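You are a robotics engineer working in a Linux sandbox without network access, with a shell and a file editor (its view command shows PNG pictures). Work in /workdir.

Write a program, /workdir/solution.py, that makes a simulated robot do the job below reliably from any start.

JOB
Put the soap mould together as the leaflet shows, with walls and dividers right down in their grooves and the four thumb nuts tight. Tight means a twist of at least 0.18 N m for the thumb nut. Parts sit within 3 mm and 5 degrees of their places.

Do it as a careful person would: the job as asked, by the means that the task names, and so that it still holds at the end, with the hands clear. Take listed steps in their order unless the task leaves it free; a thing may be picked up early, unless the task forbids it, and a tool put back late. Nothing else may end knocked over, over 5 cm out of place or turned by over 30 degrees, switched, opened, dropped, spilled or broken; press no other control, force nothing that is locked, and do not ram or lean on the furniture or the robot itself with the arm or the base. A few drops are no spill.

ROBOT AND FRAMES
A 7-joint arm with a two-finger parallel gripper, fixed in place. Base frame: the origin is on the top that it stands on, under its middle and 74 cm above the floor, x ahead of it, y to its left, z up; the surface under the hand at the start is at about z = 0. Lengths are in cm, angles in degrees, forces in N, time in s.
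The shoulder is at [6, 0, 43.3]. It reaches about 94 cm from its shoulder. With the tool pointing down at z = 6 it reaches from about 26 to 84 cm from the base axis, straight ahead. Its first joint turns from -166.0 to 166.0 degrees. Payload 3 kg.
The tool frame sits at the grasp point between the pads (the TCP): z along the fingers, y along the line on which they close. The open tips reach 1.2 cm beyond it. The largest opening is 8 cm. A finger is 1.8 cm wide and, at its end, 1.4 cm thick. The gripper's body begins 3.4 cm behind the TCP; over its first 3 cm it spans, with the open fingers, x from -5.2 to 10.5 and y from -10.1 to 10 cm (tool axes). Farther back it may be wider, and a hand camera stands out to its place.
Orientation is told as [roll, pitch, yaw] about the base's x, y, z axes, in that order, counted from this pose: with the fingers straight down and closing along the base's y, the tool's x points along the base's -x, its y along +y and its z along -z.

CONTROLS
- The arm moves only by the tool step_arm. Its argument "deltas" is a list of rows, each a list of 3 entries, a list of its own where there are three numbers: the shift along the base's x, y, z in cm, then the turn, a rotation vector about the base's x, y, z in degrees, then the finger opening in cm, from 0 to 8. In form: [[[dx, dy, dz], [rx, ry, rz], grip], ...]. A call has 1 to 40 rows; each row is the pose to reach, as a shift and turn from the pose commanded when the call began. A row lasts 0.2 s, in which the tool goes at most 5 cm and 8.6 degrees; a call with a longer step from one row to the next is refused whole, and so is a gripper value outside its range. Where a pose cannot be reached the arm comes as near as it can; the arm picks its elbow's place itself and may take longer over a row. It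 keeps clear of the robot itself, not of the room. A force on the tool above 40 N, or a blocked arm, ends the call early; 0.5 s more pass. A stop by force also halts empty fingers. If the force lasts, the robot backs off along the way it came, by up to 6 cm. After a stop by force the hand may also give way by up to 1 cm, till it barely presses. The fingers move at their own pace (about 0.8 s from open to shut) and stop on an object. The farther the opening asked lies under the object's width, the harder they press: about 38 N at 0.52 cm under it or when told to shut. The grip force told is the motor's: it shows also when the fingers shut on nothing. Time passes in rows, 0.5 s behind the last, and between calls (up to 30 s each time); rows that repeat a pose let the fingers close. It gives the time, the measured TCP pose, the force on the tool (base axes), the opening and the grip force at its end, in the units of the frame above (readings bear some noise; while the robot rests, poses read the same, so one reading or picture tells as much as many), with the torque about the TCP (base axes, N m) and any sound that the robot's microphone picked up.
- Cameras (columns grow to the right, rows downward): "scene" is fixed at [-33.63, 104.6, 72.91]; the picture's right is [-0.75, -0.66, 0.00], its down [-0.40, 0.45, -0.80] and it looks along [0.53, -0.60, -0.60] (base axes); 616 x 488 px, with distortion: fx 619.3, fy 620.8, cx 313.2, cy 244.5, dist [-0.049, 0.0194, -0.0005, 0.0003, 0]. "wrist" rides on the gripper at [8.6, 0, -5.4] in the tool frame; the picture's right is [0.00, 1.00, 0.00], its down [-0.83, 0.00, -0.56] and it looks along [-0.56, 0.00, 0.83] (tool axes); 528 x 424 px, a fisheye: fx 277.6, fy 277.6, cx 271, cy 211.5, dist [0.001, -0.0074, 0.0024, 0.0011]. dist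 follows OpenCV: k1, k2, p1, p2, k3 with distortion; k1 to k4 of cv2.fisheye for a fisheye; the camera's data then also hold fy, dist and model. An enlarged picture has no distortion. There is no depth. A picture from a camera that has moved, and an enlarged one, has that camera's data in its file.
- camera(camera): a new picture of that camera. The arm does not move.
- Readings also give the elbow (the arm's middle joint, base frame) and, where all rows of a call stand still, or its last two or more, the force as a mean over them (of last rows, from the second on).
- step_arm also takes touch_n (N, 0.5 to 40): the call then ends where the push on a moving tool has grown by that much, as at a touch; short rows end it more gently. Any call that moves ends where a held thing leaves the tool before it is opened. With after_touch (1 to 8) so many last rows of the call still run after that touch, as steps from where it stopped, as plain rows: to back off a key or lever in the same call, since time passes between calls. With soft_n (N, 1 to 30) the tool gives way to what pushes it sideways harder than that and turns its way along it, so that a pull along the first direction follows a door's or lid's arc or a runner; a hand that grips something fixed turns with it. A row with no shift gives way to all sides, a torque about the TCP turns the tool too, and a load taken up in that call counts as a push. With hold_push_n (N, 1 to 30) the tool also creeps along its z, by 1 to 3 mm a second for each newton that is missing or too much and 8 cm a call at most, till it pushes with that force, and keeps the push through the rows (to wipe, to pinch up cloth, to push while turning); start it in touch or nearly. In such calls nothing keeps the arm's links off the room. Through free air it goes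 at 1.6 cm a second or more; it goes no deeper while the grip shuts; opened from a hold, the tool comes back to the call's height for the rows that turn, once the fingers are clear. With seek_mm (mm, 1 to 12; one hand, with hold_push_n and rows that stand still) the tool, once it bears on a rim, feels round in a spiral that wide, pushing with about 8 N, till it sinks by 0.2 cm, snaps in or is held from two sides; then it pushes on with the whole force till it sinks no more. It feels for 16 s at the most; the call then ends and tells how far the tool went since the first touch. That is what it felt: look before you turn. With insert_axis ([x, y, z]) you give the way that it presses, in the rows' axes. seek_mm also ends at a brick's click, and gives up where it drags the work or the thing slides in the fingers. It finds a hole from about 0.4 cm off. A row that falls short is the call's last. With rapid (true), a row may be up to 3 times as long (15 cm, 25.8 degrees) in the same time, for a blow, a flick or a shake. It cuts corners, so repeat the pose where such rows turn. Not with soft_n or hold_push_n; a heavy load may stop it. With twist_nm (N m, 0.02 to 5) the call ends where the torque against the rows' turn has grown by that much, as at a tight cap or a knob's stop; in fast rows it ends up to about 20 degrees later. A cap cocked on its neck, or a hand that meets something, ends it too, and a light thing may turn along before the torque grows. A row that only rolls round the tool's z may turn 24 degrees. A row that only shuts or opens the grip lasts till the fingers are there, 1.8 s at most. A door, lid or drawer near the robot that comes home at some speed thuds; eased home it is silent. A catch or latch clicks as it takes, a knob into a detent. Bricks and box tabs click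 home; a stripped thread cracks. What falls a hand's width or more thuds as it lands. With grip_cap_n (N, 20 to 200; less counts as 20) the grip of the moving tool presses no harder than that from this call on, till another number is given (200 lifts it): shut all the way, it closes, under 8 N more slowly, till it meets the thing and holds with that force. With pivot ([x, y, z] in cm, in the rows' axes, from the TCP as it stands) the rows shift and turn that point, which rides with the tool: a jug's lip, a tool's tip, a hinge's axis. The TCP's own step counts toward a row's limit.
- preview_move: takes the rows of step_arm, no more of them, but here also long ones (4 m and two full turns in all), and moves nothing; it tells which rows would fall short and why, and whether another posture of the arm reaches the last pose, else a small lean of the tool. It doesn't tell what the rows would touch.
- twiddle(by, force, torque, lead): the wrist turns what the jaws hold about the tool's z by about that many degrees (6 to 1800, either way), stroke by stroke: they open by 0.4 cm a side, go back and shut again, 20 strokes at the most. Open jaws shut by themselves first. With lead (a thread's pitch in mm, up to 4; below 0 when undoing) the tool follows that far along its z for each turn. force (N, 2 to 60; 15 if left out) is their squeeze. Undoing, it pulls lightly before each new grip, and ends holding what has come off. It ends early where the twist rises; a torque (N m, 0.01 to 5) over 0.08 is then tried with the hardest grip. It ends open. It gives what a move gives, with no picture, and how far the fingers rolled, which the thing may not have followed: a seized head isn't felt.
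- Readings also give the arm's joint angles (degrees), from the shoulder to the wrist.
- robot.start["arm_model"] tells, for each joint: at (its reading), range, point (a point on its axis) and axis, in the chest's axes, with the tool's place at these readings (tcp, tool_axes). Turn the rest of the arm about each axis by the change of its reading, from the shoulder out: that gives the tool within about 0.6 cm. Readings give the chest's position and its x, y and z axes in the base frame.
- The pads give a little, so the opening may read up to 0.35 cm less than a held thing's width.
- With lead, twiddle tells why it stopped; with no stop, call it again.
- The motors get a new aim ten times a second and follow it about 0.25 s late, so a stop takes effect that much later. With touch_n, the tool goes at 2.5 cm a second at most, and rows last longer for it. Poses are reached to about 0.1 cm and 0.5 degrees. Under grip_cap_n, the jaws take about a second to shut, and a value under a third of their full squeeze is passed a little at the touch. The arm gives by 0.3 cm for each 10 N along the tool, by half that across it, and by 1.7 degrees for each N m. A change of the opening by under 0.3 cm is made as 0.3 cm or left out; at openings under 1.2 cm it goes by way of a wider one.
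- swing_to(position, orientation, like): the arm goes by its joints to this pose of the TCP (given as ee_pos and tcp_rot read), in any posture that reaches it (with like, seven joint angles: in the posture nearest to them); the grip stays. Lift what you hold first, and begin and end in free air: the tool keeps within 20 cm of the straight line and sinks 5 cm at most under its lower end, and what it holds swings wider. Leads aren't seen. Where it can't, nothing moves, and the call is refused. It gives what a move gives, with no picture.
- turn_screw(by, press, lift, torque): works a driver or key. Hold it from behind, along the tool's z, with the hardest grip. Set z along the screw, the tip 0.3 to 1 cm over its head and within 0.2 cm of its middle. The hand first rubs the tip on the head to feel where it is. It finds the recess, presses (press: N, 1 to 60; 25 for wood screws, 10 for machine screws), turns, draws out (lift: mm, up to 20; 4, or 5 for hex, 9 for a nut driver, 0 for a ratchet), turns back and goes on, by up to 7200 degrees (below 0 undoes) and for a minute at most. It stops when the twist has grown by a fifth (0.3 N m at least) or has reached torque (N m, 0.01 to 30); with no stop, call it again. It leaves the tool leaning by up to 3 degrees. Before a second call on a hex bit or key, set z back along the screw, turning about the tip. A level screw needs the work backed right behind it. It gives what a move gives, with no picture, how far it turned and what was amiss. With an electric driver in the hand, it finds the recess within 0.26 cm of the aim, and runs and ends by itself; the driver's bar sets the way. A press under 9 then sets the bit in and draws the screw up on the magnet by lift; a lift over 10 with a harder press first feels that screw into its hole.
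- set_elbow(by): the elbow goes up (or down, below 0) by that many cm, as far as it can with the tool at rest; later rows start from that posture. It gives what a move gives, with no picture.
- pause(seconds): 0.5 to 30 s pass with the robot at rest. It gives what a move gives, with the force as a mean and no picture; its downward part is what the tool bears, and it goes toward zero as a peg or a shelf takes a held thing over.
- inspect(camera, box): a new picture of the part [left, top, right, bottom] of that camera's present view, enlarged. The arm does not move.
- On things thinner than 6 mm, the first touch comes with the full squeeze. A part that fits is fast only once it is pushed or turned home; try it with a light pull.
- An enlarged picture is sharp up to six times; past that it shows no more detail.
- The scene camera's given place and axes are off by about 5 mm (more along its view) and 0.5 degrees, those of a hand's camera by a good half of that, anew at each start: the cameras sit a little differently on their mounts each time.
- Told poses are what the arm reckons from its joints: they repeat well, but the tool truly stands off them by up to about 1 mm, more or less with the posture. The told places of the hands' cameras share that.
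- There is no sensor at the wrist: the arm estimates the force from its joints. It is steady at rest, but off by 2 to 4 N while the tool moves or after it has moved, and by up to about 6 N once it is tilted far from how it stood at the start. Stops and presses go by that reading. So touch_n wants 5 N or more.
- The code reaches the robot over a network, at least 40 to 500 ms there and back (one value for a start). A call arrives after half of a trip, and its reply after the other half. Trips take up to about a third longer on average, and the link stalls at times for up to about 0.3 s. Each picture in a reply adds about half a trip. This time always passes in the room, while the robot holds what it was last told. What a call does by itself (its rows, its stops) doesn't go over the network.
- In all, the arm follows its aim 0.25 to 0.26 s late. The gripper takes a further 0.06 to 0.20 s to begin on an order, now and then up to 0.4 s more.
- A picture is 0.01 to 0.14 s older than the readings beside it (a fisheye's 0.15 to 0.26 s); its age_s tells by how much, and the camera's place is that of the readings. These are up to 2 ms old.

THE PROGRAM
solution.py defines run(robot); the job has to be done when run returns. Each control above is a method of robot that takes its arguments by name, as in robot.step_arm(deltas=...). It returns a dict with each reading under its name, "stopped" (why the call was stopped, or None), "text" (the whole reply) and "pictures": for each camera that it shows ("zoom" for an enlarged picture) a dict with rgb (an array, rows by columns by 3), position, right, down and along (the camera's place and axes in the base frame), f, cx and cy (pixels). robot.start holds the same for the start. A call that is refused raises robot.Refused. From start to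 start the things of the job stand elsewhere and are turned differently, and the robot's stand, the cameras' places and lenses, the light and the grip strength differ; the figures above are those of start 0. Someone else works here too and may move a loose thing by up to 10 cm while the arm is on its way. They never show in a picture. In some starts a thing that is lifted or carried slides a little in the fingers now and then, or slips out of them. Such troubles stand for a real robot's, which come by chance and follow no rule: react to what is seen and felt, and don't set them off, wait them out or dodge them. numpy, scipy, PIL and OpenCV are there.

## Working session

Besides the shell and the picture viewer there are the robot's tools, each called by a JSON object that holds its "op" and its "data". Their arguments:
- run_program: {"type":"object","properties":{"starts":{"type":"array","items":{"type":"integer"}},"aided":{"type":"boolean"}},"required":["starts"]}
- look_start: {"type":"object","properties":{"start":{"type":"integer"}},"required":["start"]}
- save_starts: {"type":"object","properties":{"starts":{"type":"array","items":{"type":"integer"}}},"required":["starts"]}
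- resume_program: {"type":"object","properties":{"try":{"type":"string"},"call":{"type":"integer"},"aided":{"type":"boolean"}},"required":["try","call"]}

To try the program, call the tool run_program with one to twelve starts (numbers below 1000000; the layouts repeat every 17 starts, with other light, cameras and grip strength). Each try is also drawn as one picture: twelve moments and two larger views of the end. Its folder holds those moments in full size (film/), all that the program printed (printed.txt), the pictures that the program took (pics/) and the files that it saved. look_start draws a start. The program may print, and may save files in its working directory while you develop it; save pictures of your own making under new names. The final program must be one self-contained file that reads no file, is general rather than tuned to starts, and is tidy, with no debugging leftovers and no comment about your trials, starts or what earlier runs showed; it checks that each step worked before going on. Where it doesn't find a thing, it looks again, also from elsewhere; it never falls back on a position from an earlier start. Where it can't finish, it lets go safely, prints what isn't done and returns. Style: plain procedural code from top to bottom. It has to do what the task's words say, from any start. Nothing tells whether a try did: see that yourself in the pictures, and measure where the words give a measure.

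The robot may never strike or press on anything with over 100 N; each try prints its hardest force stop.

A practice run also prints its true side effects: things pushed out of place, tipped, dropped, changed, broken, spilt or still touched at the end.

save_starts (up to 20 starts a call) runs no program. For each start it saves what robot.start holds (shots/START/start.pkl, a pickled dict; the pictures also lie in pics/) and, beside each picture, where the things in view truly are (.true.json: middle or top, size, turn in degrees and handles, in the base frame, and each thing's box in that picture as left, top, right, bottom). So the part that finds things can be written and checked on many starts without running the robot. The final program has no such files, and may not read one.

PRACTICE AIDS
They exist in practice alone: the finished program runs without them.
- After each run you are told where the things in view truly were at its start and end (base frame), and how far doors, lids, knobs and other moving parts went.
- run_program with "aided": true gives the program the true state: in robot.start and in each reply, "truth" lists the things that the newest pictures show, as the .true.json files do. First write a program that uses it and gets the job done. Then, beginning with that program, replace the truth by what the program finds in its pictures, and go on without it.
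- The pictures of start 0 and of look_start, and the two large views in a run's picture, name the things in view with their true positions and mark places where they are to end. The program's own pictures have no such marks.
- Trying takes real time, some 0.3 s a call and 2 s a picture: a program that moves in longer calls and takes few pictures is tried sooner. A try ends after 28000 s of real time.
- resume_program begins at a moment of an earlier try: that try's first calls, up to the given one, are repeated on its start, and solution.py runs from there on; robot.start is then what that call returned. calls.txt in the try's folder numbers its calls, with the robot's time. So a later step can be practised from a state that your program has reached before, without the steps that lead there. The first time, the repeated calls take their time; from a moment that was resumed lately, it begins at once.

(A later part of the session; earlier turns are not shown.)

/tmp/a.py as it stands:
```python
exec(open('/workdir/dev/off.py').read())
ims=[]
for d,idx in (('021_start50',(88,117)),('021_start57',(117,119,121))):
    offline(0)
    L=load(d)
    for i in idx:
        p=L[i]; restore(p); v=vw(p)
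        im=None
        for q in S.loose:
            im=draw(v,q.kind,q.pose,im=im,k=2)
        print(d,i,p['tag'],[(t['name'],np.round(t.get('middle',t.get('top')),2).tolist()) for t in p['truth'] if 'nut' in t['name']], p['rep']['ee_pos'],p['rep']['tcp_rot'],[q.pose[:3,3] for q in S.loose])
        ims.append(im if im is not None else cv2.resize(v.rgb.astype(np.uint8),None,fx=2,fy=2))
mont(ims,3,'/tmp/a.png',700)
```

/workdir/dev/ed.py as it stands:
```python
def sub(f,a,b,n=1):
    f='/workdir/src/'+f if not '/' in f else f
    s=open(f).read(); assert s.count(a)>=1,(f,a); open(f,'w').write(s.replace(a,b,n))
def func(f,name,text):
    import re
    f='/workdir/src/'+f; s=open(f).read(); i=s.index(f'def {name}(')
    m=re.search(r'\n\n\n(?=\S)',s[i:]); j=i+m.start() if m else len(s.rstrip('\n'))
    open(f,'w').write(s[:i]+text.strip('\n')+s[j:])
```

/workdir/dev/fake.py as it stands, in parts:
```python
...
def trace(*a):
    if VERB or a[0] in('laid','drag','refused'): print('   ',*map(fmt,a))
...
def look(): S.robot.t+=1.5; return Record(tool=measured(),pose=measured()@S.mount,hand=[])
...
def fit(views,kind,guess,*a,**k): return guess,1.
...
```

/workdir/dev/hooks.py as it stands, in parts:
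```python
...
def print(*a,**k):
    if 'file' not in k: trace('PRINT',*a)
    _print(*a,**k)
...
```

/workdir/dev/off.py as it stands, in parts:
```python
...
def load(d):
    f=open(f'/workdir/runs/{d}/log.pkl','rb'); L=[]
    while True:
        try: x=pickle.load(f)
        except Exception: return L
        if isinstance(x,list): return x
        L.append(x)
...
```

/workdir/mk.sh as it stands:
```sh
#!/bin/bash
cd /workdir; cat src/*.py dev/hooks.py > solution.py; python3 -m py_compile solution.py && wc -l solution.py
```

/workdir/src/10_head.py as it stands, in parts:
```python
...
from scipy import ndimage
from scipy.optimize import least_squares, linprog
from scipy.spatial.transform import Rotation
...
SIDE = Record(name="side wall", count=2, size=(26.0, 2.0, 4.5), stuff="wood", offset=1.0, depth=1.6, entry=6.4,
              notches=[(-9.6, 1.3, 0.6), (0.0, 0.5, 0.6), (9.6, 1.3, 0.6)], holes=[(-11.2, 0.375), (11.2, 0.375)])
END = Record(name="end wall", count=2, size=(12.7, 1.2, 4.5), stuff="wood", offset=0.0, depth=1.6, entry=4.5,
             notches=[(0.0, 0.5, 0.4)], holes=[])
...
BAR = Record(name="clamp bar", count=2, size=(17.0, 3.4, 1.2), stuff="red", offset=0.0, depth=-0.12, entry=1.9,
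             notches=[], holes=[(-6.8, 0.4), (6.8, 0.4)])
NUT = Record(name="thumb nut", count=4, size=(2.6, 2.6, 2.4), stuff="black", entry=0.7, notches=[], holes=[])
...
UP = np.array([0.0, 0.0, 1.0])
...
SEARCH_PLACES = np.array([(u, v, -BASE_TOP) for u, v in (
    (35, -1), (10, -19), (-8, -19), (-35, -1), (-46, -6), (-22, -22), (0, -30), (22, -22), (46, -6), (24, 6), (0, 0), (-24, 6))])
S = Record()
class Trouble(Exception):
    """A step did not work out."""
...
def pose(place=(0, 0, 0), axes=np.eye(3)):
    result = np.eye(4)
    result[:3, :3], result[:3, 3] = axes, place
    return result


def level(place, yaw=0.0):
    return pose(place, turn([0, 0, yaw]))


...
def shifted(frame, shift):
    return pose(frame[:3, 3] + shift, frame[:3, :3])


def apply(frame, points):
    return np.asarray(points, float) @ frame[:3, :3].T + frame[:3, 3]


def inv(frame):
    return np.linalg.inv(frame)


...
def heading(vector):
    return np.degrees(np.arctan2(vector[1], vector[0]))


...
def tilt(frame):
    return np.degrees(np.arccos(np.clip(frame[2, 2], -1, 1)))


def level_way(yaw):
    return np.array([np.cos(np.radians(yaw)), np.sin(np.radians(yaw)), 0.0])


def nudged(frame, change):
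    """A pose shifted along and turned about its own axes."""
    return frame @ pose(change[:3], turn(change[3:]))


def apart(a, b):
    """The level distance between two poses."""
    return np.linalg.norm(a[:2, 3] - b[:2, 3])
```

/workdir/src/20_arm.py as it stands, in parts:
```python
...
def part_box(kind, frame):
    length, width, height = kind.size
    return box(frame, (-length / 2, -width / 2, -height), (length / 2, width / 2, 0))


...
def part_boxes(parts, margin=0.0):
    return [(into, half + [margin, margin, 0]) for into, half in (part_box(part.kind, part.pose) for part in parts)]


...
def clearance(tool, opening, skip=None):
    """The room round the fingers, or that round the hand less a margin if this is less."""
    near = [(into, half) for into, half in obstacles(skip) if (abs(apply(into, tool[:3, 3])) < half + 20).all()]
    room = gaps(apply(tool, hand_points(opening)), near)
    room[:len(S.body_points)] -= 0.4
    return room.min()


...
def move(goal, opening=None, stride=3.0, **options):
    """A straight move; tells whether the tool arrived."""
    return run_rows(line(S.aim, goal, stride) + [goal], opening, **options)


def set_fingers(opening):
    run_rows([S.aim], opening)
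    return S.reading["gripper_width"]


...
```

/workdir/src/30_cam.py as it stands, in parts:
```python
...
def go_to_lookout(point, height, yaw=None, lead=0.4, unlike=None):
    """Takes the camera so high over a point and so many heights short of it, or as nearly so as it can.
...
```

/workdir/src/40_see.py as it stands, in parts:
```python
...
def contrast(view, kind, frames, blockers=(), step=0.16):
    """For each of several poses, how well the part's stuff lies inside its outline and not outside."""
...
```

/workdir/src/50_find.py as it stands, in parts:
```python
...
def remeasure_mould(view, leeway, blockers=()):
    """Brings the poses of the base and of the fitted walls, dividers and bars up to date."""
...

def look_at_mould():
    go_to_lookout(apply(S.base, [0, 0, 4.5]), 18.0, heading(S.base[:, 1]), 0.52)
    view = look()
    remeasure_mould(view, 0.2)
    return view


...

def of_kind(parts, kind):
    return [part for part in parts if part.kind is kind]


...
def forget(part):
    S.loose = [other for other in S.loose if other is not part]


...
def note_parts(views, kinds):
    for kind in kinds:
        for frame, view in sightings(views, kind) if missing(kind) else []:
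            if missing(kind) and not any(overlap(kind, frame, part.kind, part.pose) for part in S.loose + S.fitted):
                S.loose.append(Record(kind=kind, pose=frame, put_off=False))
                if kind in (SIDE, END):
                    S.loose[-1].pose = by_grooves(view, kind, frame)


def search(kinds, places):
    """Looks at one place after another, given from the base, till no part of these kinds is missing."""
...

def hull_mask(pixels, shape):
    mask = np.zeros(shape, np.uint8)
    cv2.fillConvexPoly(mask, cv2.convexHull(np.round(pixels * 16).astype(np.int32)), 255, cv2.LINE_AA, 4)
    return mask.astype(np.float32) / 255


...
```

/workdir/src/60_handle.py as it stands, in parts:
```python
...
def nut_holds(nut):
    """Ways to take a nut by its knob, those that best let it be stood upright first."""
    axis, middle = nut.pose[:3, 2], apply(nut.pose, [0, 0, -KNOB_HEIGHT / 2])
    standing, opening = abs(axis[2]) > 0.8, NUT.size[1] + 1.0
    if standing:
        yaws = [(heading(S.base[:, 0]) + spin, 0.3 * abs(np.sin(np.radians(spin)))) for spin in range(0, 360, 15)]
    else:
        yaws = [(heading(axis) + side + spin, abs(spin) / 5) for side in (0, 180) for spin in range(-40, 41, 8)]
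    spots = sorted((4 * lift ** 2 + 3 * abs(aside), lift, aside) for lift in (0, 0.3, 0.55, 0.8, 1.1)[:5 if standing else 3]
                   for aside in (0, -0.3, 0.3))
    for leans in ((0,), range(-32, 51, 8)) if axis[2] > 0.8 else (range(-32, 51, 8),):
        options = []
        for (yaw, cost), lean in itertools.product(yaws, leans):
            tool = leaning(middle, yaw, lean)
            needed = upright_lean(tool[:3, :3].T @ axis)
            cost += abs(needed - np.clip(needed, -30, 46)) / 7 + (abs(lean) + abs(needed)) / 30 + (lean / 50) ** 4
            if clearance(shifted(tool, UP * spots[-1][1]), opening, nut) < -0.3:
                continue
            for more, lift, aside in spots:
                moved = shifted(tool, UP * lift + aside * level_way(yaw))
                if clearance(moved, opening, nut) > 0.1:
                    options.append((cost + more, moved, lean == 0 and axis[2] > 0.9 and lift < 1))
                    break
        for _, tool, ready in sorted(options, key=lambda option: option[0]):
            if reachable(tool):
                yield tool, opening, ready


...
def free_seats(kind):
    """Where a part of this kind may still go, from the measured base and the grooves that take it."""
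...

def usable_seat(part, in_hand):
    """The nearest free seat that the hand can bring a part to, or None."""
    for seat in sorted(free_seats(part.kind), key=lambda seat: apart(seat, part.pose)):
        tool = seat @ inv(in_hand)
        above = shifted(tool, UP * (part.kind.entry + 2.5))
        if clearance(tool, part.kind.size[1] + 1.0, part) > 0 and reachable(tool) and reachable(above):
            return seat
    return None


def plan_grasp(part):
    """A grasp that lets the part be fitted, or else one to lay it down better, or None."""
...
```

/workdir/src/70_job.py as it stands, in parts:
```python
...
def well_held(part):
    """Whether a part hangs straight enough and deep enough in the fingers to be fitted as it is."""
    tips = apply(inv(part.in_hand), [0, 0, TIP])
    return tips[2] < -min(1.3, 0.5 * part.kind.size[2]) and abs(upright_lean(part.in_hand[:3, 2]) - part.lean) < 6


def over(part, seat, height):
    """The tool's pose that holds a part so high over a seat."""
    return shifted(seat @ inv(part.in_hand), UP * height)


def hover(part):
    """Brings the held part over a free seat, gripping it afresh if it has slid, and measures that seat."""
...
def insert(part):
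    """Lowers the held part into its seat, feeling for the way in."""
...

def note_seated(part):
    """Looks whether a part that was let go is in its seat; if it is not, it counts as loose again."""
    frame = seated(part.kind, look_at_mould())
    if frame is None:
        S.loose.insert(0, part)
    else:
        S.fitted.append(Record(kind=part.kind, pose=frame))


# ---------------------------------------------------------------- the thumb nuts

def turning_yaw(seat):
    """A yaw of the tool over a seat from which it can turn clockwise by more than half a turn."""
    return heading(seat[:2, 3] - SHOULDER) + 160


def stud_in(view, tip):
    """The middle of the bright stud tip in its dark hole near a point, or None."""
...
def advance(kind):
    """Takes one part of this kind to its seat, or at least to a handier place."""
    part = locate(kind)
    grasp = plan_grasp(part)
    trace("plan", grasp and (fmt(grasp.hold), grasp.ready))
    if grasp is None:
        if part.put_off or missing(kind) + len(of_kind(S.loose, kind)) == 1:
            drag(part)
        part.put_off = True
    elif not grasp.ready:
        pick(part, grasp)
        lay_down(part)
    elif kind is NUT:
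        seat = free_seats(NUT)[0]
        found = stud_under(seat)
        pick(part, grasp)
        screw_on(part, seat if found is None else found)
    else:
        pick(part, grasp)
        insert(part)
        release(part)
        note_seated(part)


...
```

View /tmp/a.png

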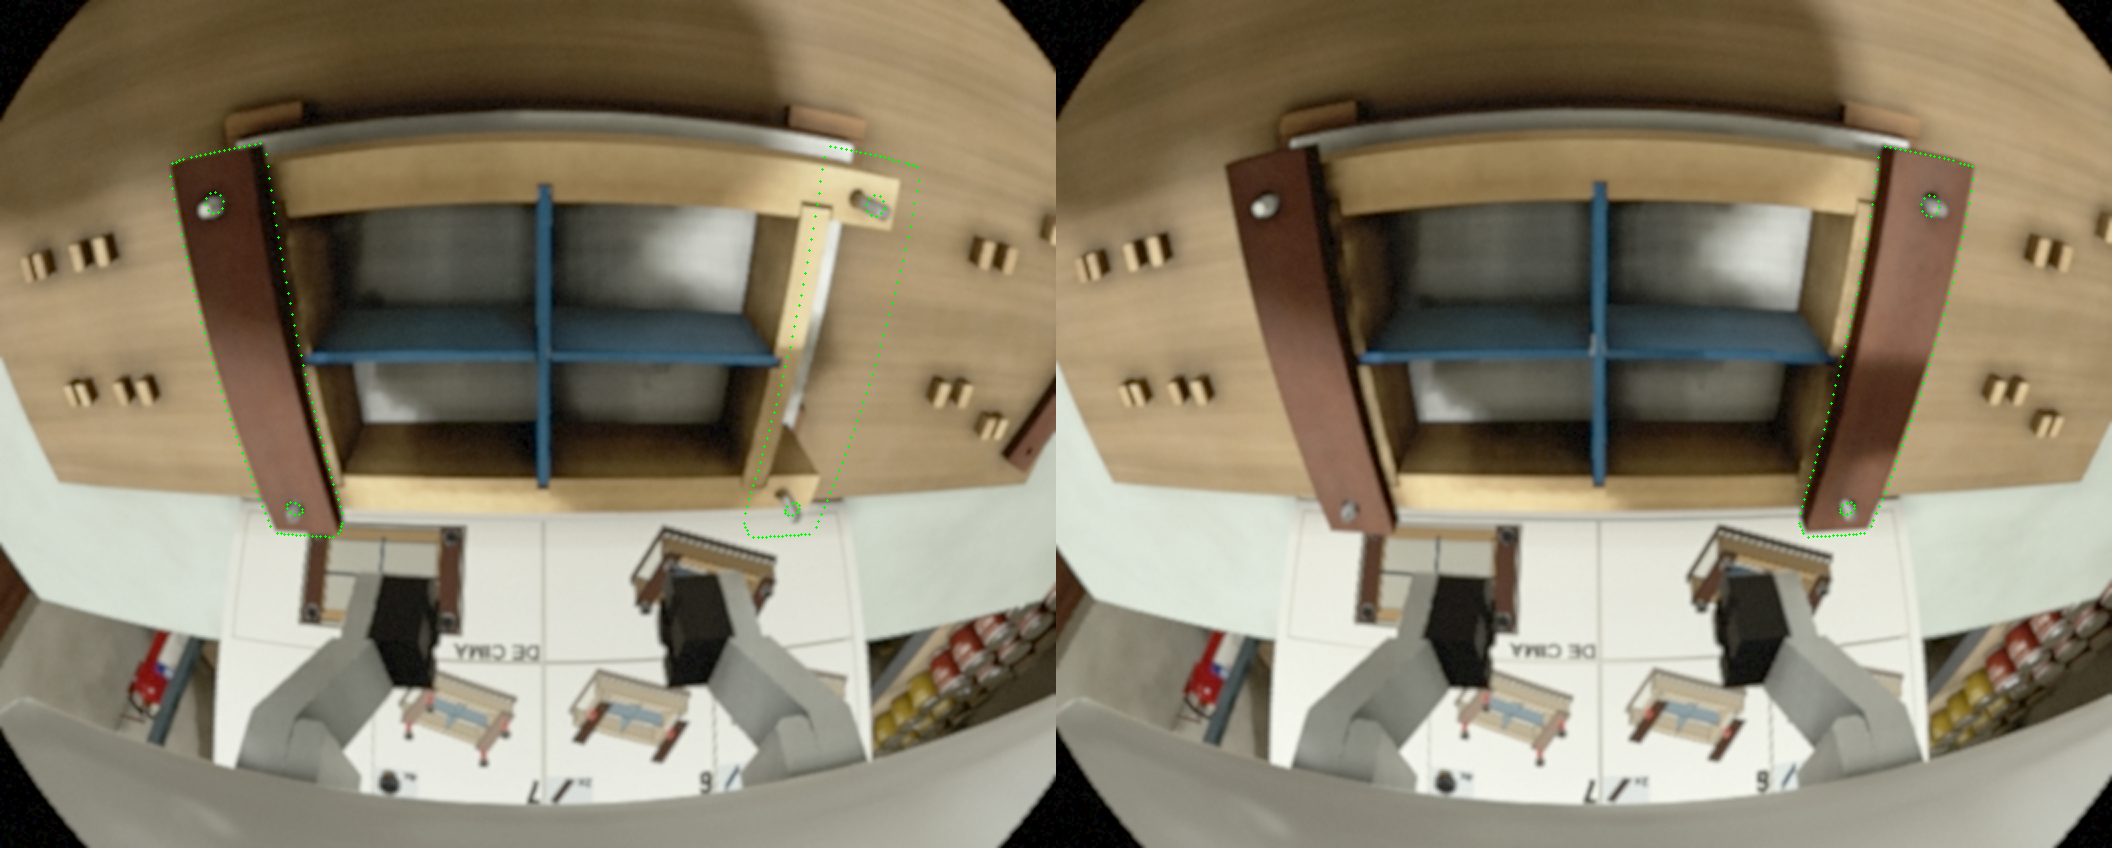

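```bash
cd /workdir; cut -c1-200 runs/021_start46/trace.txt | tail -22; python3 - <<'E'
import pickle
f=open('/workdir/runs/021_start50/log.pkl','rb')
for i in range(89): p=pickle.load(f)
print(p['truth'])
E
sed -i "s/np.round(t.get('middle',t.get('top')),2).tolist()/[v for k,v in t.items() if k not in ('name','box','size')]/" /tmp/a.py; python3 /tmp/a.py | cut -c1-700
```

```text
821 #106 nut start 0.54 0.01
836 #110 located thumb nut [ 9.87 28.85  2.41][ 0.1 -0.  -0. ] 1.35
836 #110 plan ('[-0.08 -0.29 -0.62][180.    0.1  75. ]', True)
842 #112 stud [-0.01  0.2   0.  ] 0.98
851 #113 confirm [-0.1  -0.01 -0.  ][0. 0. 0.] 0.76
871 #114 nut touch 0.80
878 #114 nut start 0.75 0.60
890 #114 nut touch 0.76
898 #114 nut start 0.79 0.60
911 #114 nut touch 0.86
911 #114 STOP step_arm stopped in row 23: the force on the tool passed its limit at 40 N (the readings are from after the stop); the  [27.78, 24.85, 11.51]
919 #114 nut start 0.85 0.60
931 #114 nut touch 0.76
937 #114 nut start 0.67 0.00
953 #118 located thumb nut [15.44 27.25  3.61][-0.1  0.1 -0. ] 1.01
953 #118 plan ('[ 0.   -0.   -0.62][180.   -0.1  45. ]', True)
960 #120 stud [ 0.01  0.18 -0.  ] 0.61
969 #121 confirm [ 0.02  0.08 -0.02][ 0. -0.  0.] 0.79
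989 #122 nut touch 0.58
996 #122 nut start 0.48 0.00
999 #122 PRINT The mould is put together.
1001 #122 real time 1858 cpu 90
[{'name': 'side wall', 'centre': [27.8, 41.0, 5.5], 'size': [26.0, 2.0, 4.5], 'yaw': -90.0, 'tilt': 0, 'foot_top_z': [3.2, 7.7]}, {'name': 'end wall', 'centre': [34.7, 50.6, 5.5], 'size': [12.7, 1.2, 4.5], 'yaw': -180.0, 'tilt': 0, 'foot_top_z': [3.2, 7.7]}, {'name': 'clamp bar', 'centre': [34.5, 52.2, 8.3], 'size': [3.4, 17.0, 1.2], 'yaw': -90.0, 'tilt': 0, 'foot_top_z': [7.7, 8.9]}, {'name': 'side wall', 'centre': [41.4, 41.0, 5.5], 'size': [26.0, 2.0, 4.5], 'yaw': 90.0, 'tilt': 0, 'foot_top_z': [3.2, 7.7]}, {'name': 'end wall', 'centre': [34.7, 31.3, 5.5], 'size': [12.7, 1.2, 4.5], 'yaw': 0.0, 'tilt': 0, 'foot_top_z': [3.2, 7.7]}, {'name': 'clamp bar', 'centre': [34.5, 29.9, 8.3], 'size': [3.4, 17.0, 1.2], 'yaw': -90.0, 'tilt': 0, 'foot_top_z': [7.7, 8.9]}, {'name': 'long divider', 'centre': [34.7, 40.9, 5.4], 'size': [18.7, 0.4, 4.4], 'yaw': 90.0, 'tilt': 0, 'foot_top_z': [3.2, 7.6]}, {'name': 'short divider', 'centre': [34.6, 40.9, 5.4], 'size': [12.7, 0.4, 4.4], 'yaw': 0.0, 'tilt': 0, 'foot_top_z': [3.2, 7.6]}, {'name': 'thumb nut', 'centre': [41.4, 29.9, 10.6], 'size': [2.6, 2.6, 2.4], 'yaw': 152.0, 'tilt': 0, 'foot_top_z': [9.4, 11.8]}, {'name': 'thumb nut', 'centre': [11.6, 47.7, 1.2], 'size': [2.6, 2.6, 2.4], 'yaw': -104.0, 'tilt': 0, 'foot_top_z': [0.0, 2.4]}, {'name': 'thumb nut', 'centre': [9.0, 33.8, 1.2], 'size': [2.6, 2.6, 2.4], 'yaw': 97.0, 'tilt': 0, 'foot_top_z': [0.0, 2.4]}, {'name': 'thumb nut', 'centre': [11.6, 26.8, 1.2], 'size': [2.6, 2.6, 2.4], 'yaw': 164.0, 'tilt': 0, 'foot_top_z': [0.0, 2.4]}, {'name': 'mould work board', 'centre': [31.5, 41.0, 1.2], 'size': [80.0, 33.0, 2.4], 'yaw': -90.0, 'tilt': 0, 'foot_top_z': [0.0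, 2.4]}, {'name': 'mould base', 'centre': [34.5, 41.0, 5.4], 'size': [27.0, 17.6, 8.4], 'yaw': -90.0, 'tilt': 0, 'foot_top_z': [1.2, 9.6]}]
021_start50 88 confirm_place [('thumb nut', [[41.4, 29.9, 10.6], 152.0, 0, [9.4, 11.8]]), ('thumb nut', [[11.6, 47.7, 1.2], -104.0, 0, [0.0, 2.4]]), ('thumb nut', [[9.0, 33.8, 1.2], 97.0, 0, [0.0, 2.4]]), ('thumb nut', [[11.6, 26.8, 1.2], 164.0, 0, [0.0, 2.4]])] [11.78, 47.66, 5.73] [0.0, 0.0, -90.1] [array([10.27, 33.81,  2.4 ]), array([12.73, 27.24,  2.4 ]), array([11.75, 47.69,  2.4 ])]
021_start50 117 confirm_place [('thumb nut', [[41.2, 29.9, 10.6], 152.0, 0, [9.4, 11.8]]), ('thumb nut', [[11.6, 47.7, 1.2], -104.0, 0, [0.0, 2.4]]), ('thumb nut', [[27.7, 52.3, 10.6], -174.0, 0, [9.4, 11.8]]), ('thumb nut', [[27.6, 29.9, 10.6], -137.0, 0, [9.4, 11.8]])] [11.75, 47.64, 5.72] [0.2, 0.1, -90.2] [array([11.75, 47.69,  2.4 ])]
021_start57 117 confirm_place [('thumb nut', [[50.1, 41.4, 10.6], -142.0, 0, [9.4, 11.8]]), ('thumb nut', [[27.7, 27.8, 10.6], -62.0, 0, [9.4, 11.8]]), ('thumb nut', [[50.1, 27.8, 10.6], 71.0, 0, [9.4, 11.8]]), ('thumb nut', [[49.7, 18.3, 2.4], -44.0, 0, [1.2, 3.6]])] [49.68, 18.4, 6.99] [-0.2, -0.1, 135.0] [array([49.7 , 18.38,  3.61])]
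021_start57 119 measure_nut [('thumb nut', [[50.1, 41.4, 10.6], -142.0, 0, [9.4, 11.8]]), ('thumb nut', [[27.7, 27.8, 10.6], -62.0, 0, [9.4, 11.8]]), ('thumb nut', [[50.1, 27.8, 10.6], 71.0, 0, [9.4, 11.8]]), ('thumb nut', [[54.7, 19.9, 2.4], -44.0, 0, [1.2, 3.6]])] [50.7, 17.41, 16.61] [-0.2, -0.1, 135.0] []
021_start57 121 measure_nut [('thumb nut', [[50.1, 41.4, 10.6], -142.0, 0, [9.4, 11.8]]), ('thumb nut', [[27.7, 27.8, 10.6], -62.0, 0, [9.4, 11.8]]), ('thumb nut', [[50.1, 27.8, 10.6], 71.0, 0, [9.4, 11.8]]), ('thumb nut', [[54.7, 19.9, 2.4], -44.0, 0, [1.2, 3.6]])] [55.12, 19.83, 16.58] [0.1, -0.2, 15.3] []
```

View /tmp/a.png

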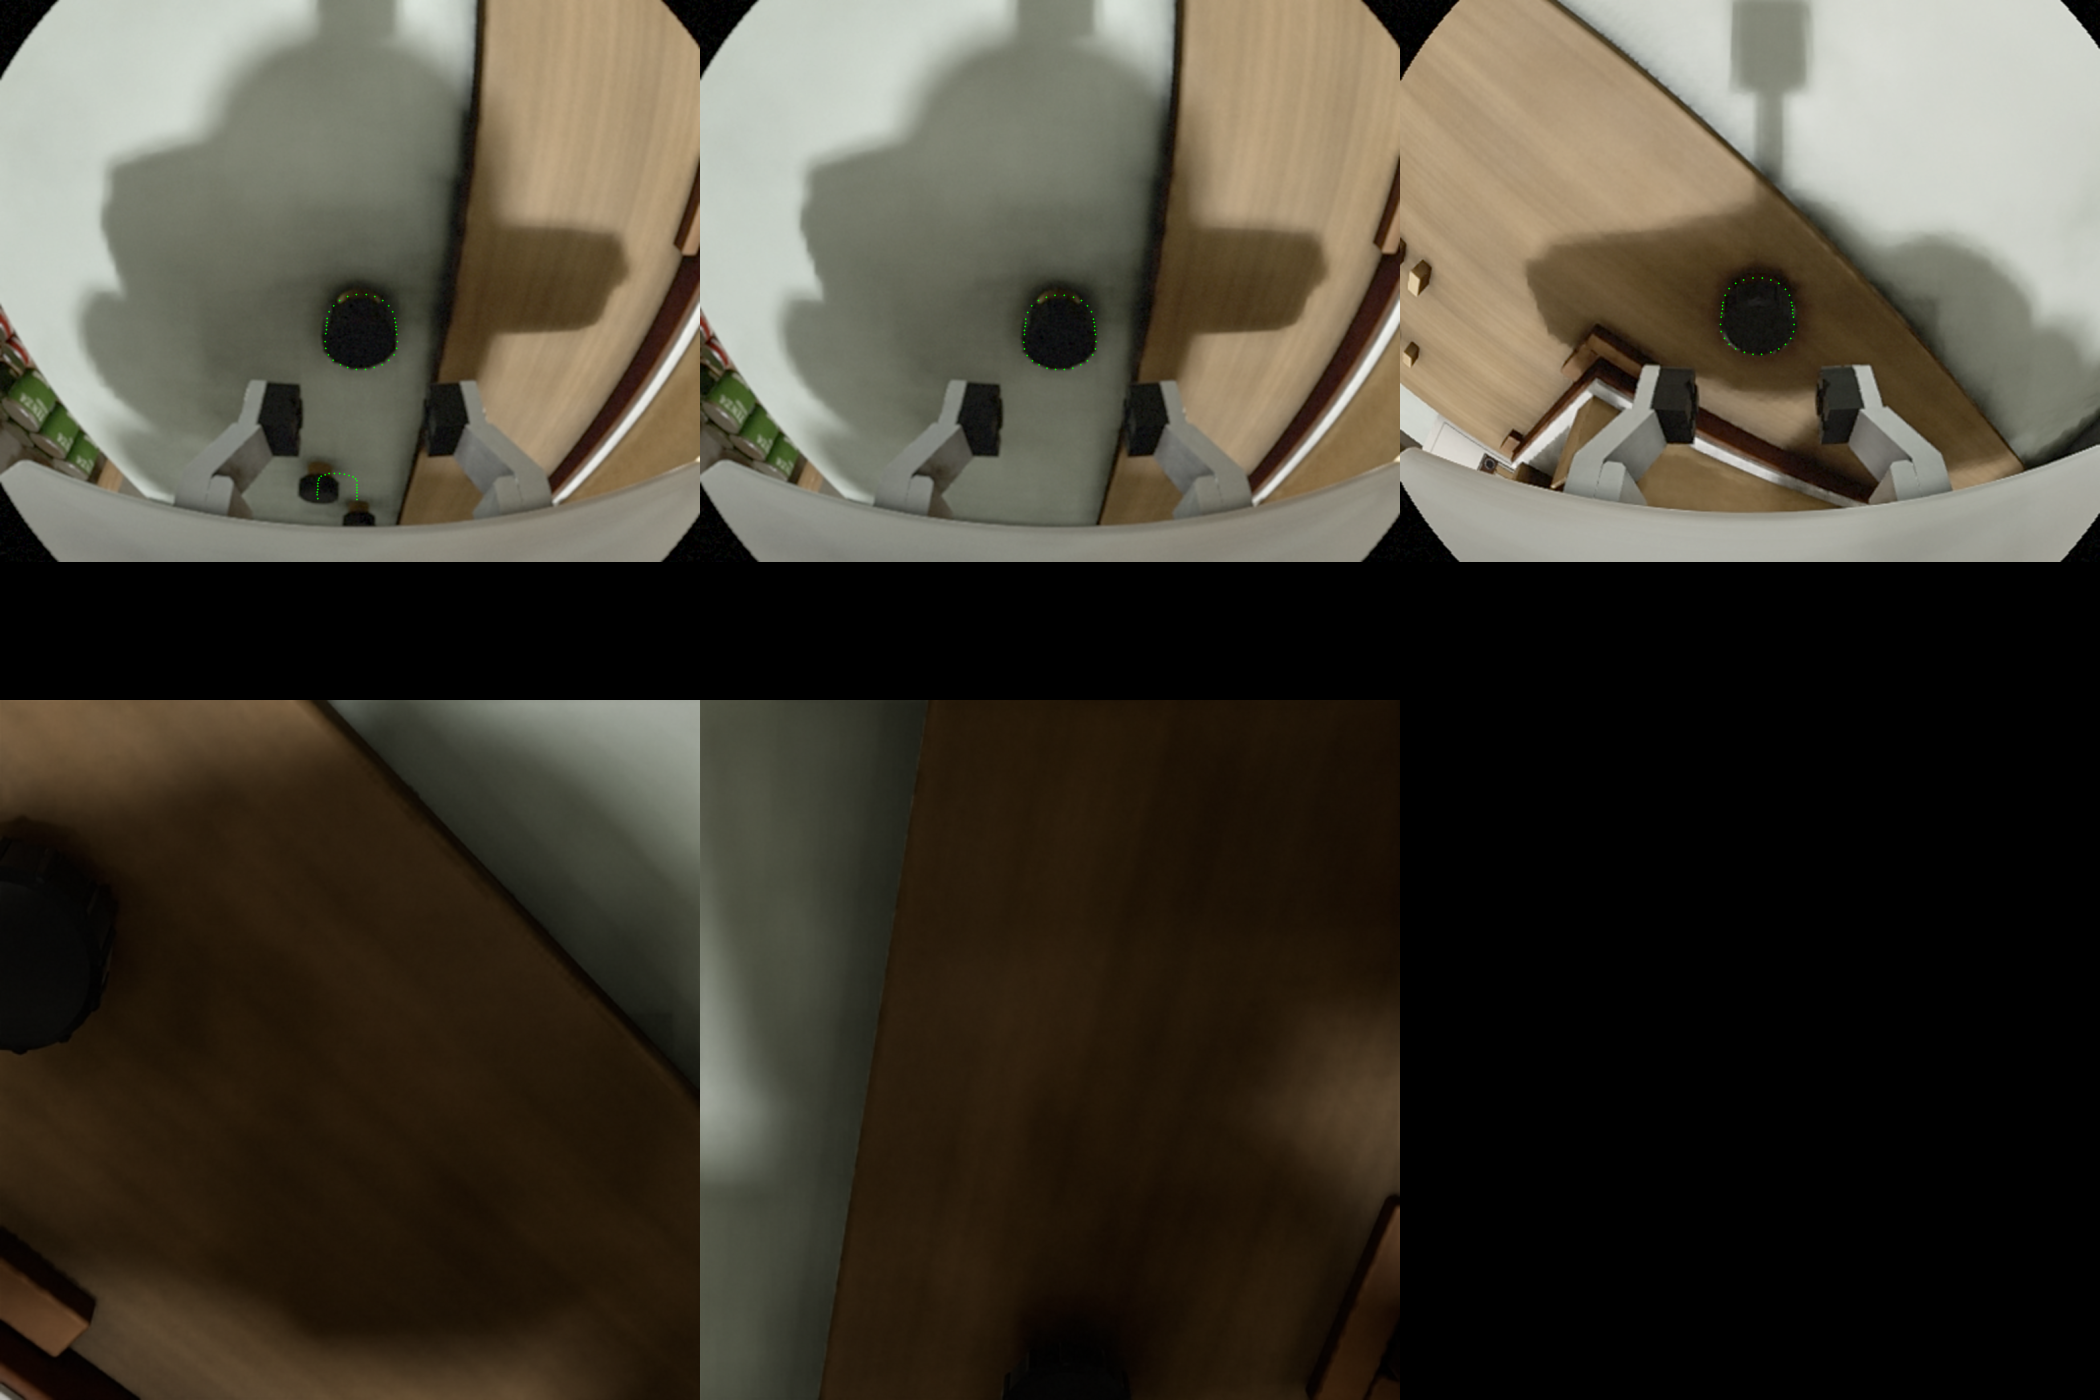

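```bash
cd /workdir; for d in runs/02[01]_*; do echo -n "${d:5} "; awk '/plan/{p=$4" "$5" "$6} /confirm/{c=$4" "$5} /nut touch/{t=$5} /nut start/{printf "%s/%s%s ", t, $5, ($6>0.3?"(FAIL " p ")":"")}' $d/trace.txt; echo; done; grep -h "twiddle" runs/020_start18/trace.txt | cut -c1-220 | head -20
```

```text
020_start18 0.64/0.56 0.57/0.52 0.58/0.47 0.66/0.62 
020_start20 
020_start21 0.62/0.56 0.61/0.54 0.64/0.56 0.61/0.53 
020_start22 0.57/0.51 0.57/0.50 0.61/0.54 0.58/0.52 
020_start23 
020_start24 0.72/0.71(FAIL ('[-0. 0. -0.62][-179.9) 0.62/0.57 0.66/0.62 0.65/0.58 0.66/0.59 
020_start25 0.59/0.52 0.60/0.53 0.58/0.52 0.60/0.55 
020_start27 0.58/0.53 0.60/0.53 0.58/0.49 0.60/0.51 
020_start30 
020_start31 0.60/0.54 0.61/0.55 0.60/0.52 0.59/0.54 
020_start32 0.61/0.54 0.58/0.55 0.61/0.55 
020_start33 0.60/0.52 0.61/0.57 0.64/0.56 0.60/0.54 
021_start34 0.62/0.55 0.61/0.56 0.63/0.57 0.60/0.53 
021_start36 0.71/0.66 0.63/0.57 0.62/0.57 0.65/0.60 
021_start37 0.62/0.56 0.66/0.57 0.72/0.61 0.62/0.54 
021_start40 0.61/0.60 0.61/0.56 0.60/0.58 0.60/0.54 
021_start43 0.64/0.59 0.60/0.54 0.65/0.58 0.60/0.53 
021_start45 0.60/0.50 0.62/0.51 0.68/0.59 0.58/0.51 
021_start46 0.59/0.53 0.61/0.54 0.80/0.75(FAIL ('[-0.08 -0.29 -0.62][180.) 0.76/0.79(FAIL ('[-0.08 -0.29 -0.62][180.) 0.86/0.85(FAIL ('[-0.08 -0.29 -0.62][180.) 0.76/0.67 0.58/0.48 
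021_start47 0.60/0.55 0.60/0.53 0.57/0.52 0.59/0.53 
021_start49 0.59/0.53 0.61/0.55 0.57/0.52 0.55/0.50 
021_start50 0.60/0.53 0.61/0.56 0.60/0.53 0.59/0.54 
021_start52 
021_start57 0.69/0.59 0.68/0.63 0.63/0.55 0.89/0.82 
634 #78 twiddle 900.00 [41.3, 19.82, 11.05] None
696 #78 twiddle 900.00 [41.34, 19.74, 10.76] None
720 #78 twiddle 138.00 [41.3, 19.76, 10.67] the twist at the wrist rose to the torque asked for
844 #86 twiddle 900.00 [27.68, 42.22, 11.13] None
907 #86 twiddle 900.00 [27.72, 42.2, 10.9] None
931 #86 twiddle 134.00 [27.72, 42.2, 10.85] the twist at the wrist rose to the torque asked for
1053 #94 twiddle 900.00 [27.55, 19.71, 11.43] None
1116 #94 twiddle 900.00 [27.55, 19.72, 11.39] None
1142 #94 twiddle 145.00 [27.58, 19.76, 11.39] the twist at the wrist rose to the torque asked for
1300 #108 twiddle 900.00 [41.26, 42.15, 11.15] None
1361 #108 twiddle 900.00 [41.28, 42.14, 10.87] None
1385 #108 twiddle 134.00 [41.3, 42.11, 10.76] the twist at the wrist rose to the torque asked for
1407 #108 twiddle 2.00 [41.24, 19.82, 10.92] the twist at the wrist rose to the torque asked for
1428 #108 twiddle 2.00 [27.57, 42.22, 10.89] the twist at the wrist rose to the torque asked for
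1448 #108 twiddle 2.00 [27.53, 19.85, 10.93] the twist at the wrist rose to the torque asked for
1470 #108 twiddle 2.00 [41.19, 42.22, 10.89] the twist at the wrist rose to the torque asked for
```

```bash
cd /workdir; for d in runs/01[3-9]_* runs/02[01]_*; do [ -f $d/trace.txt ] && awk -v d=${d:5} '/gripped/{g++; tg=$1} /STOP.*left the tool/{s=$0; sub(/.*STOP /,"",s); sub(/: the held.*one/,"",s); printf "%s grip#%d dt=%d %s\n", d,g,$1-tg,s} /slipped/{printf "   %s grip#%d dt=%d %s %s\n", d,g,$1-tg,$7,$8}' $d/trace.txt; done; for d in runs/02[01]_*; do echo -n "${d:5}: "; awk '/gripped/{g++} /held.*True/{printf "#%d ", g}' $d/trace.txt; echo; done
```

```text
016_start1 grip#2 dt=37 step_arm stopped in row 2 [27.71, 30.11, 13.78]
020_start20 grip#2 dt=16 step_arm stopped in row 7 [27.64, 35.12, 12.16]
   020_start20 grip#2 dt=18 side wall
020_start20 grip#10 dt=4 step_arm stopped in row 4 [10.54, 49.15, 11.05]
   020_start20 grip#10 dt=5 clamp bar
020_start22 grip#1 dt=4 step_arm stopped in row 3 [32.39, 21.96, 12.4]
   020_start22 grip#1 dt=5 side wall
020_start22 grip#2 dt=11 step_arm stopped in row 2 [41.18, 39.94, 14.55]
   020_start22 grip#2 dt=12 side wall
020_start22 grip#3 dt=2 step_arm stopped in row 3 [32.41, 59.96, 8.1]
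   020_start22 grip#3 dt=4 side wall
021_start46 grip#2 dt=4 step_arm stopped in row 4 [32.57, 54.92, 13.1]
   021_start46 grip#2 dt=6 side wall
021_start57 grip#2 dt=4 step_arm stopped in row 3 [58.02, 32.64, 8.15]
   021_start57 grip#2 dt=5 side wall
020_start18: #6 
020_start20: #3 #6 
020_start21: 
020_start22: #8 
020_start23: #6 
020_start24: 
020_start25: 
020_start27: 
020_start30: #5 #5 #6 #6 #6 #7 #7 #7 #8 #8 #9 #9 
020_start31: #4 #4 #5 #6 #6 #7 #7 #8 #9 #10 #10 #11 #12 #12 #13 #13 #14 #14 #15 #15 #16 #16 #17 #19 
020_start32: 
020_start33: #3 #4 #4 #6 #8 #8 #8 #10 
021_start34: 
021_start36: #8 
021_start37: 
021_start40: 
021_start43: #5 #5 #5 #5 #6 #6 #7 
021_start45: #3 
021_start46: #5 #8 #9 #11 #12 
021_start47: 
021_start49: 
021_start50: 
021_start52: #8 
021_start57: 
```

```bash
cd /workdir; cp -r src dev/src_021; cat > /tmp/e.py <<'E'
exec(open('/workdir/dev/ed.py').read())
sub('10_head.py','from scipy.optimize import least_squares, linprog','from scipy.optimize import differential_evolution, least_squares, linprog')
func('50_find.py','look_at_mould','''
def look_at_mould(spin=0):
    go_to_lookout(apply(S.base, [0, 0, 4.5]), 18.0, heading(S.base[:, 1]) + spin, 0.52)
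    return look()
''')
sub('50_find.py','''def hull_mask(''','''def measure_on_mould(part, again):
    """Measures, from two sides, a part that has come to rest in or over a seat."""
    kind, seat, blockers = part.kind, nearest_seat(part), part_boxes(S.fitted)
    views = [look_at_mould(spin - 25 * again) for spin in (-25, 50)]

    def mismatch(changes):
        frames = [nudged(seat, change) for change in changes.T]
        return -sum(contrast(view, kind, frames, blockers, 0.18) for view in views)

    bounds = [(-1.2, 1.2), (-2.4, 2.4), (-0.2, kind.entry + 0.3), (-25, 25), (-22, 22), (-12, 12)]
    guess = differential_evolution(mismatch, bounds, maxiter=70, popsize=40, seed=int(again), polish=False,
                                   vectorized=True, updating="deferred").x
    results = [fit(views, kind, frame, (0.3, 0.3, 0.3, 4, 2, 1), blockers) for frame in (seat, nudged(seat, guess))]
    return max(results, key=lambda result: result[1])


def hull_mask(''')
func('50_find.py','locate','''
def way_to_measure(part):
    if part.kind is NUT:
        return measure_nut
    if apart(nearest_seat(part), part.pose) < 3.0:
        return measure_on_mould
    return measure_bar if part.kind is BAR else measure_standing


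def locate(kind):
    """A part of this kind that is not yet fitted, freshly measured from close by."""
    near, searches = np.zeros(3), 0
    while searches < 3:
        if not of_kind(S.loose, kind):
            searches += 1
            search([kind], [near] + sorted(SEARCH_PLACES, key=lambda place: np.linalg.norm(place - near)))
        if not of_kind(S.loose, kind):
            S.false_spots = []
            if kind is NUT:
                break
            S.loose.append(loose_part(kind, free_seats(kind)[-(searches % 2)]))
        part = of_kind(S.loose, kind)[0]
        measure = way_to_measure(part)
        forget(part)
        for again in (False, True):
            frame, quality = measure(part, again)
            trace("located", kind.name, frame, quality, measure.__name__)
            if quality < (0.3 if kind is BAR else 0.45):
                break
            part.pose = frame
            if quality > (0.55 if kind is BAR or measure is measure_on_mould else 0.7):
                S.loose = [other for other in S.loose if other.kind is not kind or apart(other.pose, frame) > 1.5]
                S.loose.append(part)
                return part
        near = apply(inv(S.base), part.pose[:3, 3]) * [1, 1, 0]
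        S.false_spots.append(part.pose[:2, 3])
    raise Trouble(f"no {kind.name} is to be found")
''')
sub('50_find.py','S.loose.append(Record(kind=kind, pose=frame, put_off=False))','S.loose.append(loose_part(kind, frame))')
sub('50_find.py','''def of_kind(''','''def loose_part(kind, frame):
    return Record(kind=kind, pose=frame, put_off=False)


def of_kind(''')
sub('60_handle.py','''def usable_seat(''','''def nearest_seat(part):
    return min(free_seats(part.kind), key=lambda seat: np.linalg.norm(seat - part.pose))


def usable_seat(''')
sub('60_handle.py','''            for more, lift, aside in spots:
                moved = shifted(tool, UP * lift + aside * level_way(yaw))
                if clearance(moved, opening, nut) > 0.1:
                    options.append((cost + more, moved, lean == 0 and axis[2] > 0.9 and lift < 1))
                    break
''','''            for more, lift, aside in spots:
                moved = shifted(tool, UP * lift + aside * level_way(yaw))
                room = clearance(moved, opening, nut)
                if room > 0.1:
                    ready = lean == 0 and axis[2] > 0.9 and lift < 1
                    options.append((cost + more + 14 * max(0.0, 0.35 - room) * ready, moved, ready))
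                if room > (0.35 if lean == 0 else 0.1):
                    break
''')
sub('70_job.py','min(1.3, 0.5 * part.kind.size[2])','min(1.3, 0.38 * part.kind.size[2])')
func('70_job.py','seated','''
def in_seat(part, frame):
    change = inv(nearest_seat(part)) @ frame
    trace("seated?", change)
    return np.linalg.norm(change[:3, 3]) < 0.3 and tilt(change) < 1.5 and abs(heading(change[:, 0])) < 2.5
''')
func('70_job.py','note_seated','''
def note_seated(part):
    """Looks whether a part that was let go is right down in its seat; if it is not, it counts as loose again."""
    kind = part.kind
    S.loose.insert(0, part)
    view = look_at_mould()
    forget(part)
    remeasure_mould(view, 0.15, [part_box(kind, nearest_seat(part))])
    seat, blockers = nearest_seat(part), part_boxes(S.fitted)
    frame, quality = fit([view], kind, seat, (0.1, 0.1, 0.2, 0.01, 0.7, 0.4), blockers, (0.25, 0.12, 0.1))
    trace("seat quality", quality)
    if quality > 0.6 and in_seat(part, frame):
        part.pose = fit([view], kind, seat, (0.1, 0.1, 0.003, 0.01, 0.01, 0.4), blockers, (0.2, 0.1))[0]
        S.fitted.append(part)
    else:
        S.loose.insert(0, part)
''')
sub('70_job.py','''    part = locate(kind)
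    grasp = plan_grasp(part)
''','''    part = locate(kind)
    if kind is not NUT and in_seat(part, part.pose):
        forget(part)
        S.fitted.append(part)
        return
    grasp = plan_grasp(part)
''')
E
python3 /tmp/e.py; ./mk.sh; cat dev/fake.py | head -80
```

```text
1727 solution.py
exec(open('dev/off.py').read()); exec(open('dev/scene.py').read())
import traceback
VERB=len(sys.argv)>2
def fmt(a):
    if isinstance(a,np.ndarray) and a.shape==(4,4): return str(a[:3,3].round(1))+str(Rotation.from_matrix(a[:3,:3]).as_euler('xyz',degrees=True).round())
    return str(a)
def trace(*a):
    if VERB or a[0] in('laid','drag','refused'): print('   ',*map(fmt,a))
class Fake:
    class Refused(Exception): pass
    def __init__(s): s.T=measured(); s.w=8.; s.t=0; s.n=0; s.j=np.array(S.reading['joint angles'])
    def rep(s,stopped=None,**k):
        j=posture(s.T)
        if j is not None: s.j=j
        return dict(t=s.t,ee_pos=s.T[:3,3].tolist(),tcp_rot=Rotation.from_matrix(s.T[:3,:3]@DOWN).as_euler('xyz',degrees=True).tolist(),gripper_width=s.w,stopped=stopped,**{'joint angles':s.j.tolist()},**k)
    def step_arm(s,deltas,**o):
        assert 1<=len(deltas)<=40,len(deltas)
        T0=s.T; prev=T0; stop=None
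        for d,r,g in deltas:
            T=pose(T0[:3,3]+d,turn(r)@T0[:3,:3])
            assert np.linalg.norm(T[:3,3]-prev[:3,3])<5 and np.linalg.norm(turn_vector(T[:3,:3]@prev[:3,:3].T))<(24 if 'hold_push_n' in o else 8.6),'long row'
            p=S.held
            if p is not None and 'touch_n' in o:
                pts=apply(T@p.in_hand,np.vstack(nut_rims()) if p.kind is NUT else part_points(p.kind)); gr=ground(pts)
                if p.kind is BAR: gr=np.where(gr==3.2,7.7,gr)
                if p.kind is NUT: gr=np.where(gr==3.2,9.5,gr)
                if ((pts[:,2]-gr).min()<-.05 and T[2,3]<prev[2,3]) or (p.kind is NUT and o['touch_n']==7 and T[2,3]>prev[2,3]): stop='touch'; break
            if p is None and g==0 and o.get('touch_n')==5 and T[2,3]<prev[2,3]-.01 and np.allclose(d,deltas[-1][0]): stop='touch'; break
            prev=T; s.t+=.2
        if posture(prev) is None: print('    UNREACHABLE',fmt(prev),traceback.extract_stack()[-4].name)
        s.T=prev; s.t+=.8
        if g==0:
            if s.w>0 and S.held is None:
                fr=sys._getframe(3).f_locals; s.w=fr['part'].kind.size[1]-.1 if 'part' in fr else 0
        else: s.w=g
        return s.rep(stop)
    def swing_to(s,position,orientation,like):
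        s.T=pose(position,Rotation.from_euler('xyz',orientation,degrees=True).as_matrix()@DOWN); s.t+=3; return s.rep()
    def twiddle(s,by,lead,torque):
        s.n+=1; s.t+=by/15; s.w=3.4
        return s.rep('rose to the torque' if s.n%3==0 or by<200 else None,**{'fingers rolled':by})
def look(): S.robot.t+=1.5; return Record(tool=measured(),pose=measured()@S.mount,hand=[])
def look_closely(p,r): return look()
def fit(views,kind,guess,*a,**k): return guess,1.
def settle(views,kind,guess,*a): return guess
def by_grooves(v,k,f): return f
def stud_in(v,tip): return tip if not any(apart(pose(tip),p.pose)<1 for p in of_kind(S.fitted,NUT)) else None
def cur(): return sys._getframe(2).f_locals['part']
def bar_pose(v,g,*b): return cur().pose,1.
def nut_pose(v,m):
    f=cur().pose; c=apply(f,[0,0,-KNOB_HEIGHT/2]); t=tilt(f); lean=0 if t<20 else 180 if t>140 else 70 if t<85 else 90
    g=level((0,0,0),heading(f[:,2]) if 0<lean<180 else 0)@pose(axes=turn([0,lean,0]))@pose([0,0,KNOB_HEIGHT/2])
    return shifted(g,[*c[:2],float(ground(c))-apply(g,np.vstack(nut_rims()))[:,2].min()]),1.
def note_parts(*a): pass
def survey():
    move(shifted(S.aim, UP * max(0.0, LOOKOUT_Z - S.aim[2, 3]))); f=S.base
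    go_to_lookout(f[:3,3],LOOKOUT_Z,heading(f[:,1]),.4); go_to_lookout(f[:3, 3], LOOKOUT_Z + 3, heading(f[:, 0]) + 180, 0.15)
    for spin in (270, 180): go_to_lookout(f[:3, 3], 26.0, heading(f[:, 0]) + spin, 0.33)
    for point in apply(f, SEARCH_PLACES):
        try: go_to_lookout(point, 26.0)
        except Trouble as e: pass
def prepare(r): pass
_p=print; NP=[0]
def print(*a,**k):
    if str(a[0]).startswith('Trying'):
        NP[0]+=1
        if NP[0]>3: raise SystemError('too many')
    _p(*a,**k)
for s in eval(sys.argv[1]) if len(sys.argv)>1 else []:
    scene(s,'start'); 
    for p in S.loose: p.put_off=False
    S.robot=Fake(); t=time.time(); print('==',s); NP[0]=0
    try: run(S.robot)
    except SystemError: pass
    except Exception: traceback.print_exc(file=sys.stdout)
    print('   robot',round(S.robot.t),'cpu',round(time.time()-t),flush=True)
```

```bash
cd /workdir; cat > /tmp/e.py <<'E'
exec(open('/workdir/dev/ed.py').read())
sub('70_job.py','''    kind = part.kind
    S.loose.insert(0, part)
    view = look_at_mould()
    forget(part)
''','''    kind, view = part.kind, look_at_mould()
''')
E
python3 /tmp/e.py; cp dev/hooks.py dev/hooks_base.py; cat > dev/hook_drop.py <<'E'
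import os
RNG=np.random.default_rng(int.from_bytes(os.urandom(4),'little'))
DK=[SIDE,SIDE,SIDE,SIDE,SIDE,SIDE,END,BAR,BAR,BAR,BAR][RNG.integers(11)]
SKIP=[int(RNG.integers(2)) if DK is SIDE else 0]
_insert=insert; _fit_all=fit_all
def insert(part):
    global CAP
    if part.kind is DK:
        SKIP[0]-=1
        if SKIP[0]==-1:
            seat=hover(part); off=RNG.uniform(.17,.4)*level_way(RNG.uniform(0,360)); spin=RNG.uniform(-.7,.7); h=RNG.uniform(.5,2.5)
            move(over(part,seat@level(off,spin),part.kind.entry+h))
            S.held=None; set_fingers(part.kind.size[1]+.5); S.dropped=part; S.way_out=[]; CAP=S.reading['t']+170
            raise Trouble(f'test drop {DK.name} {off} {spin:.1f} {h:.1f}')
    _insert(part)
def fit_all(kind):
    _fit_all(kind)
    if kind is DK: raise Trouble('test over, OK')
E
cat dev/hooks_base.py dev/hook_drop.py > dev/hooks.py; ./mk.sh
```

```text
1742 solution.py
```

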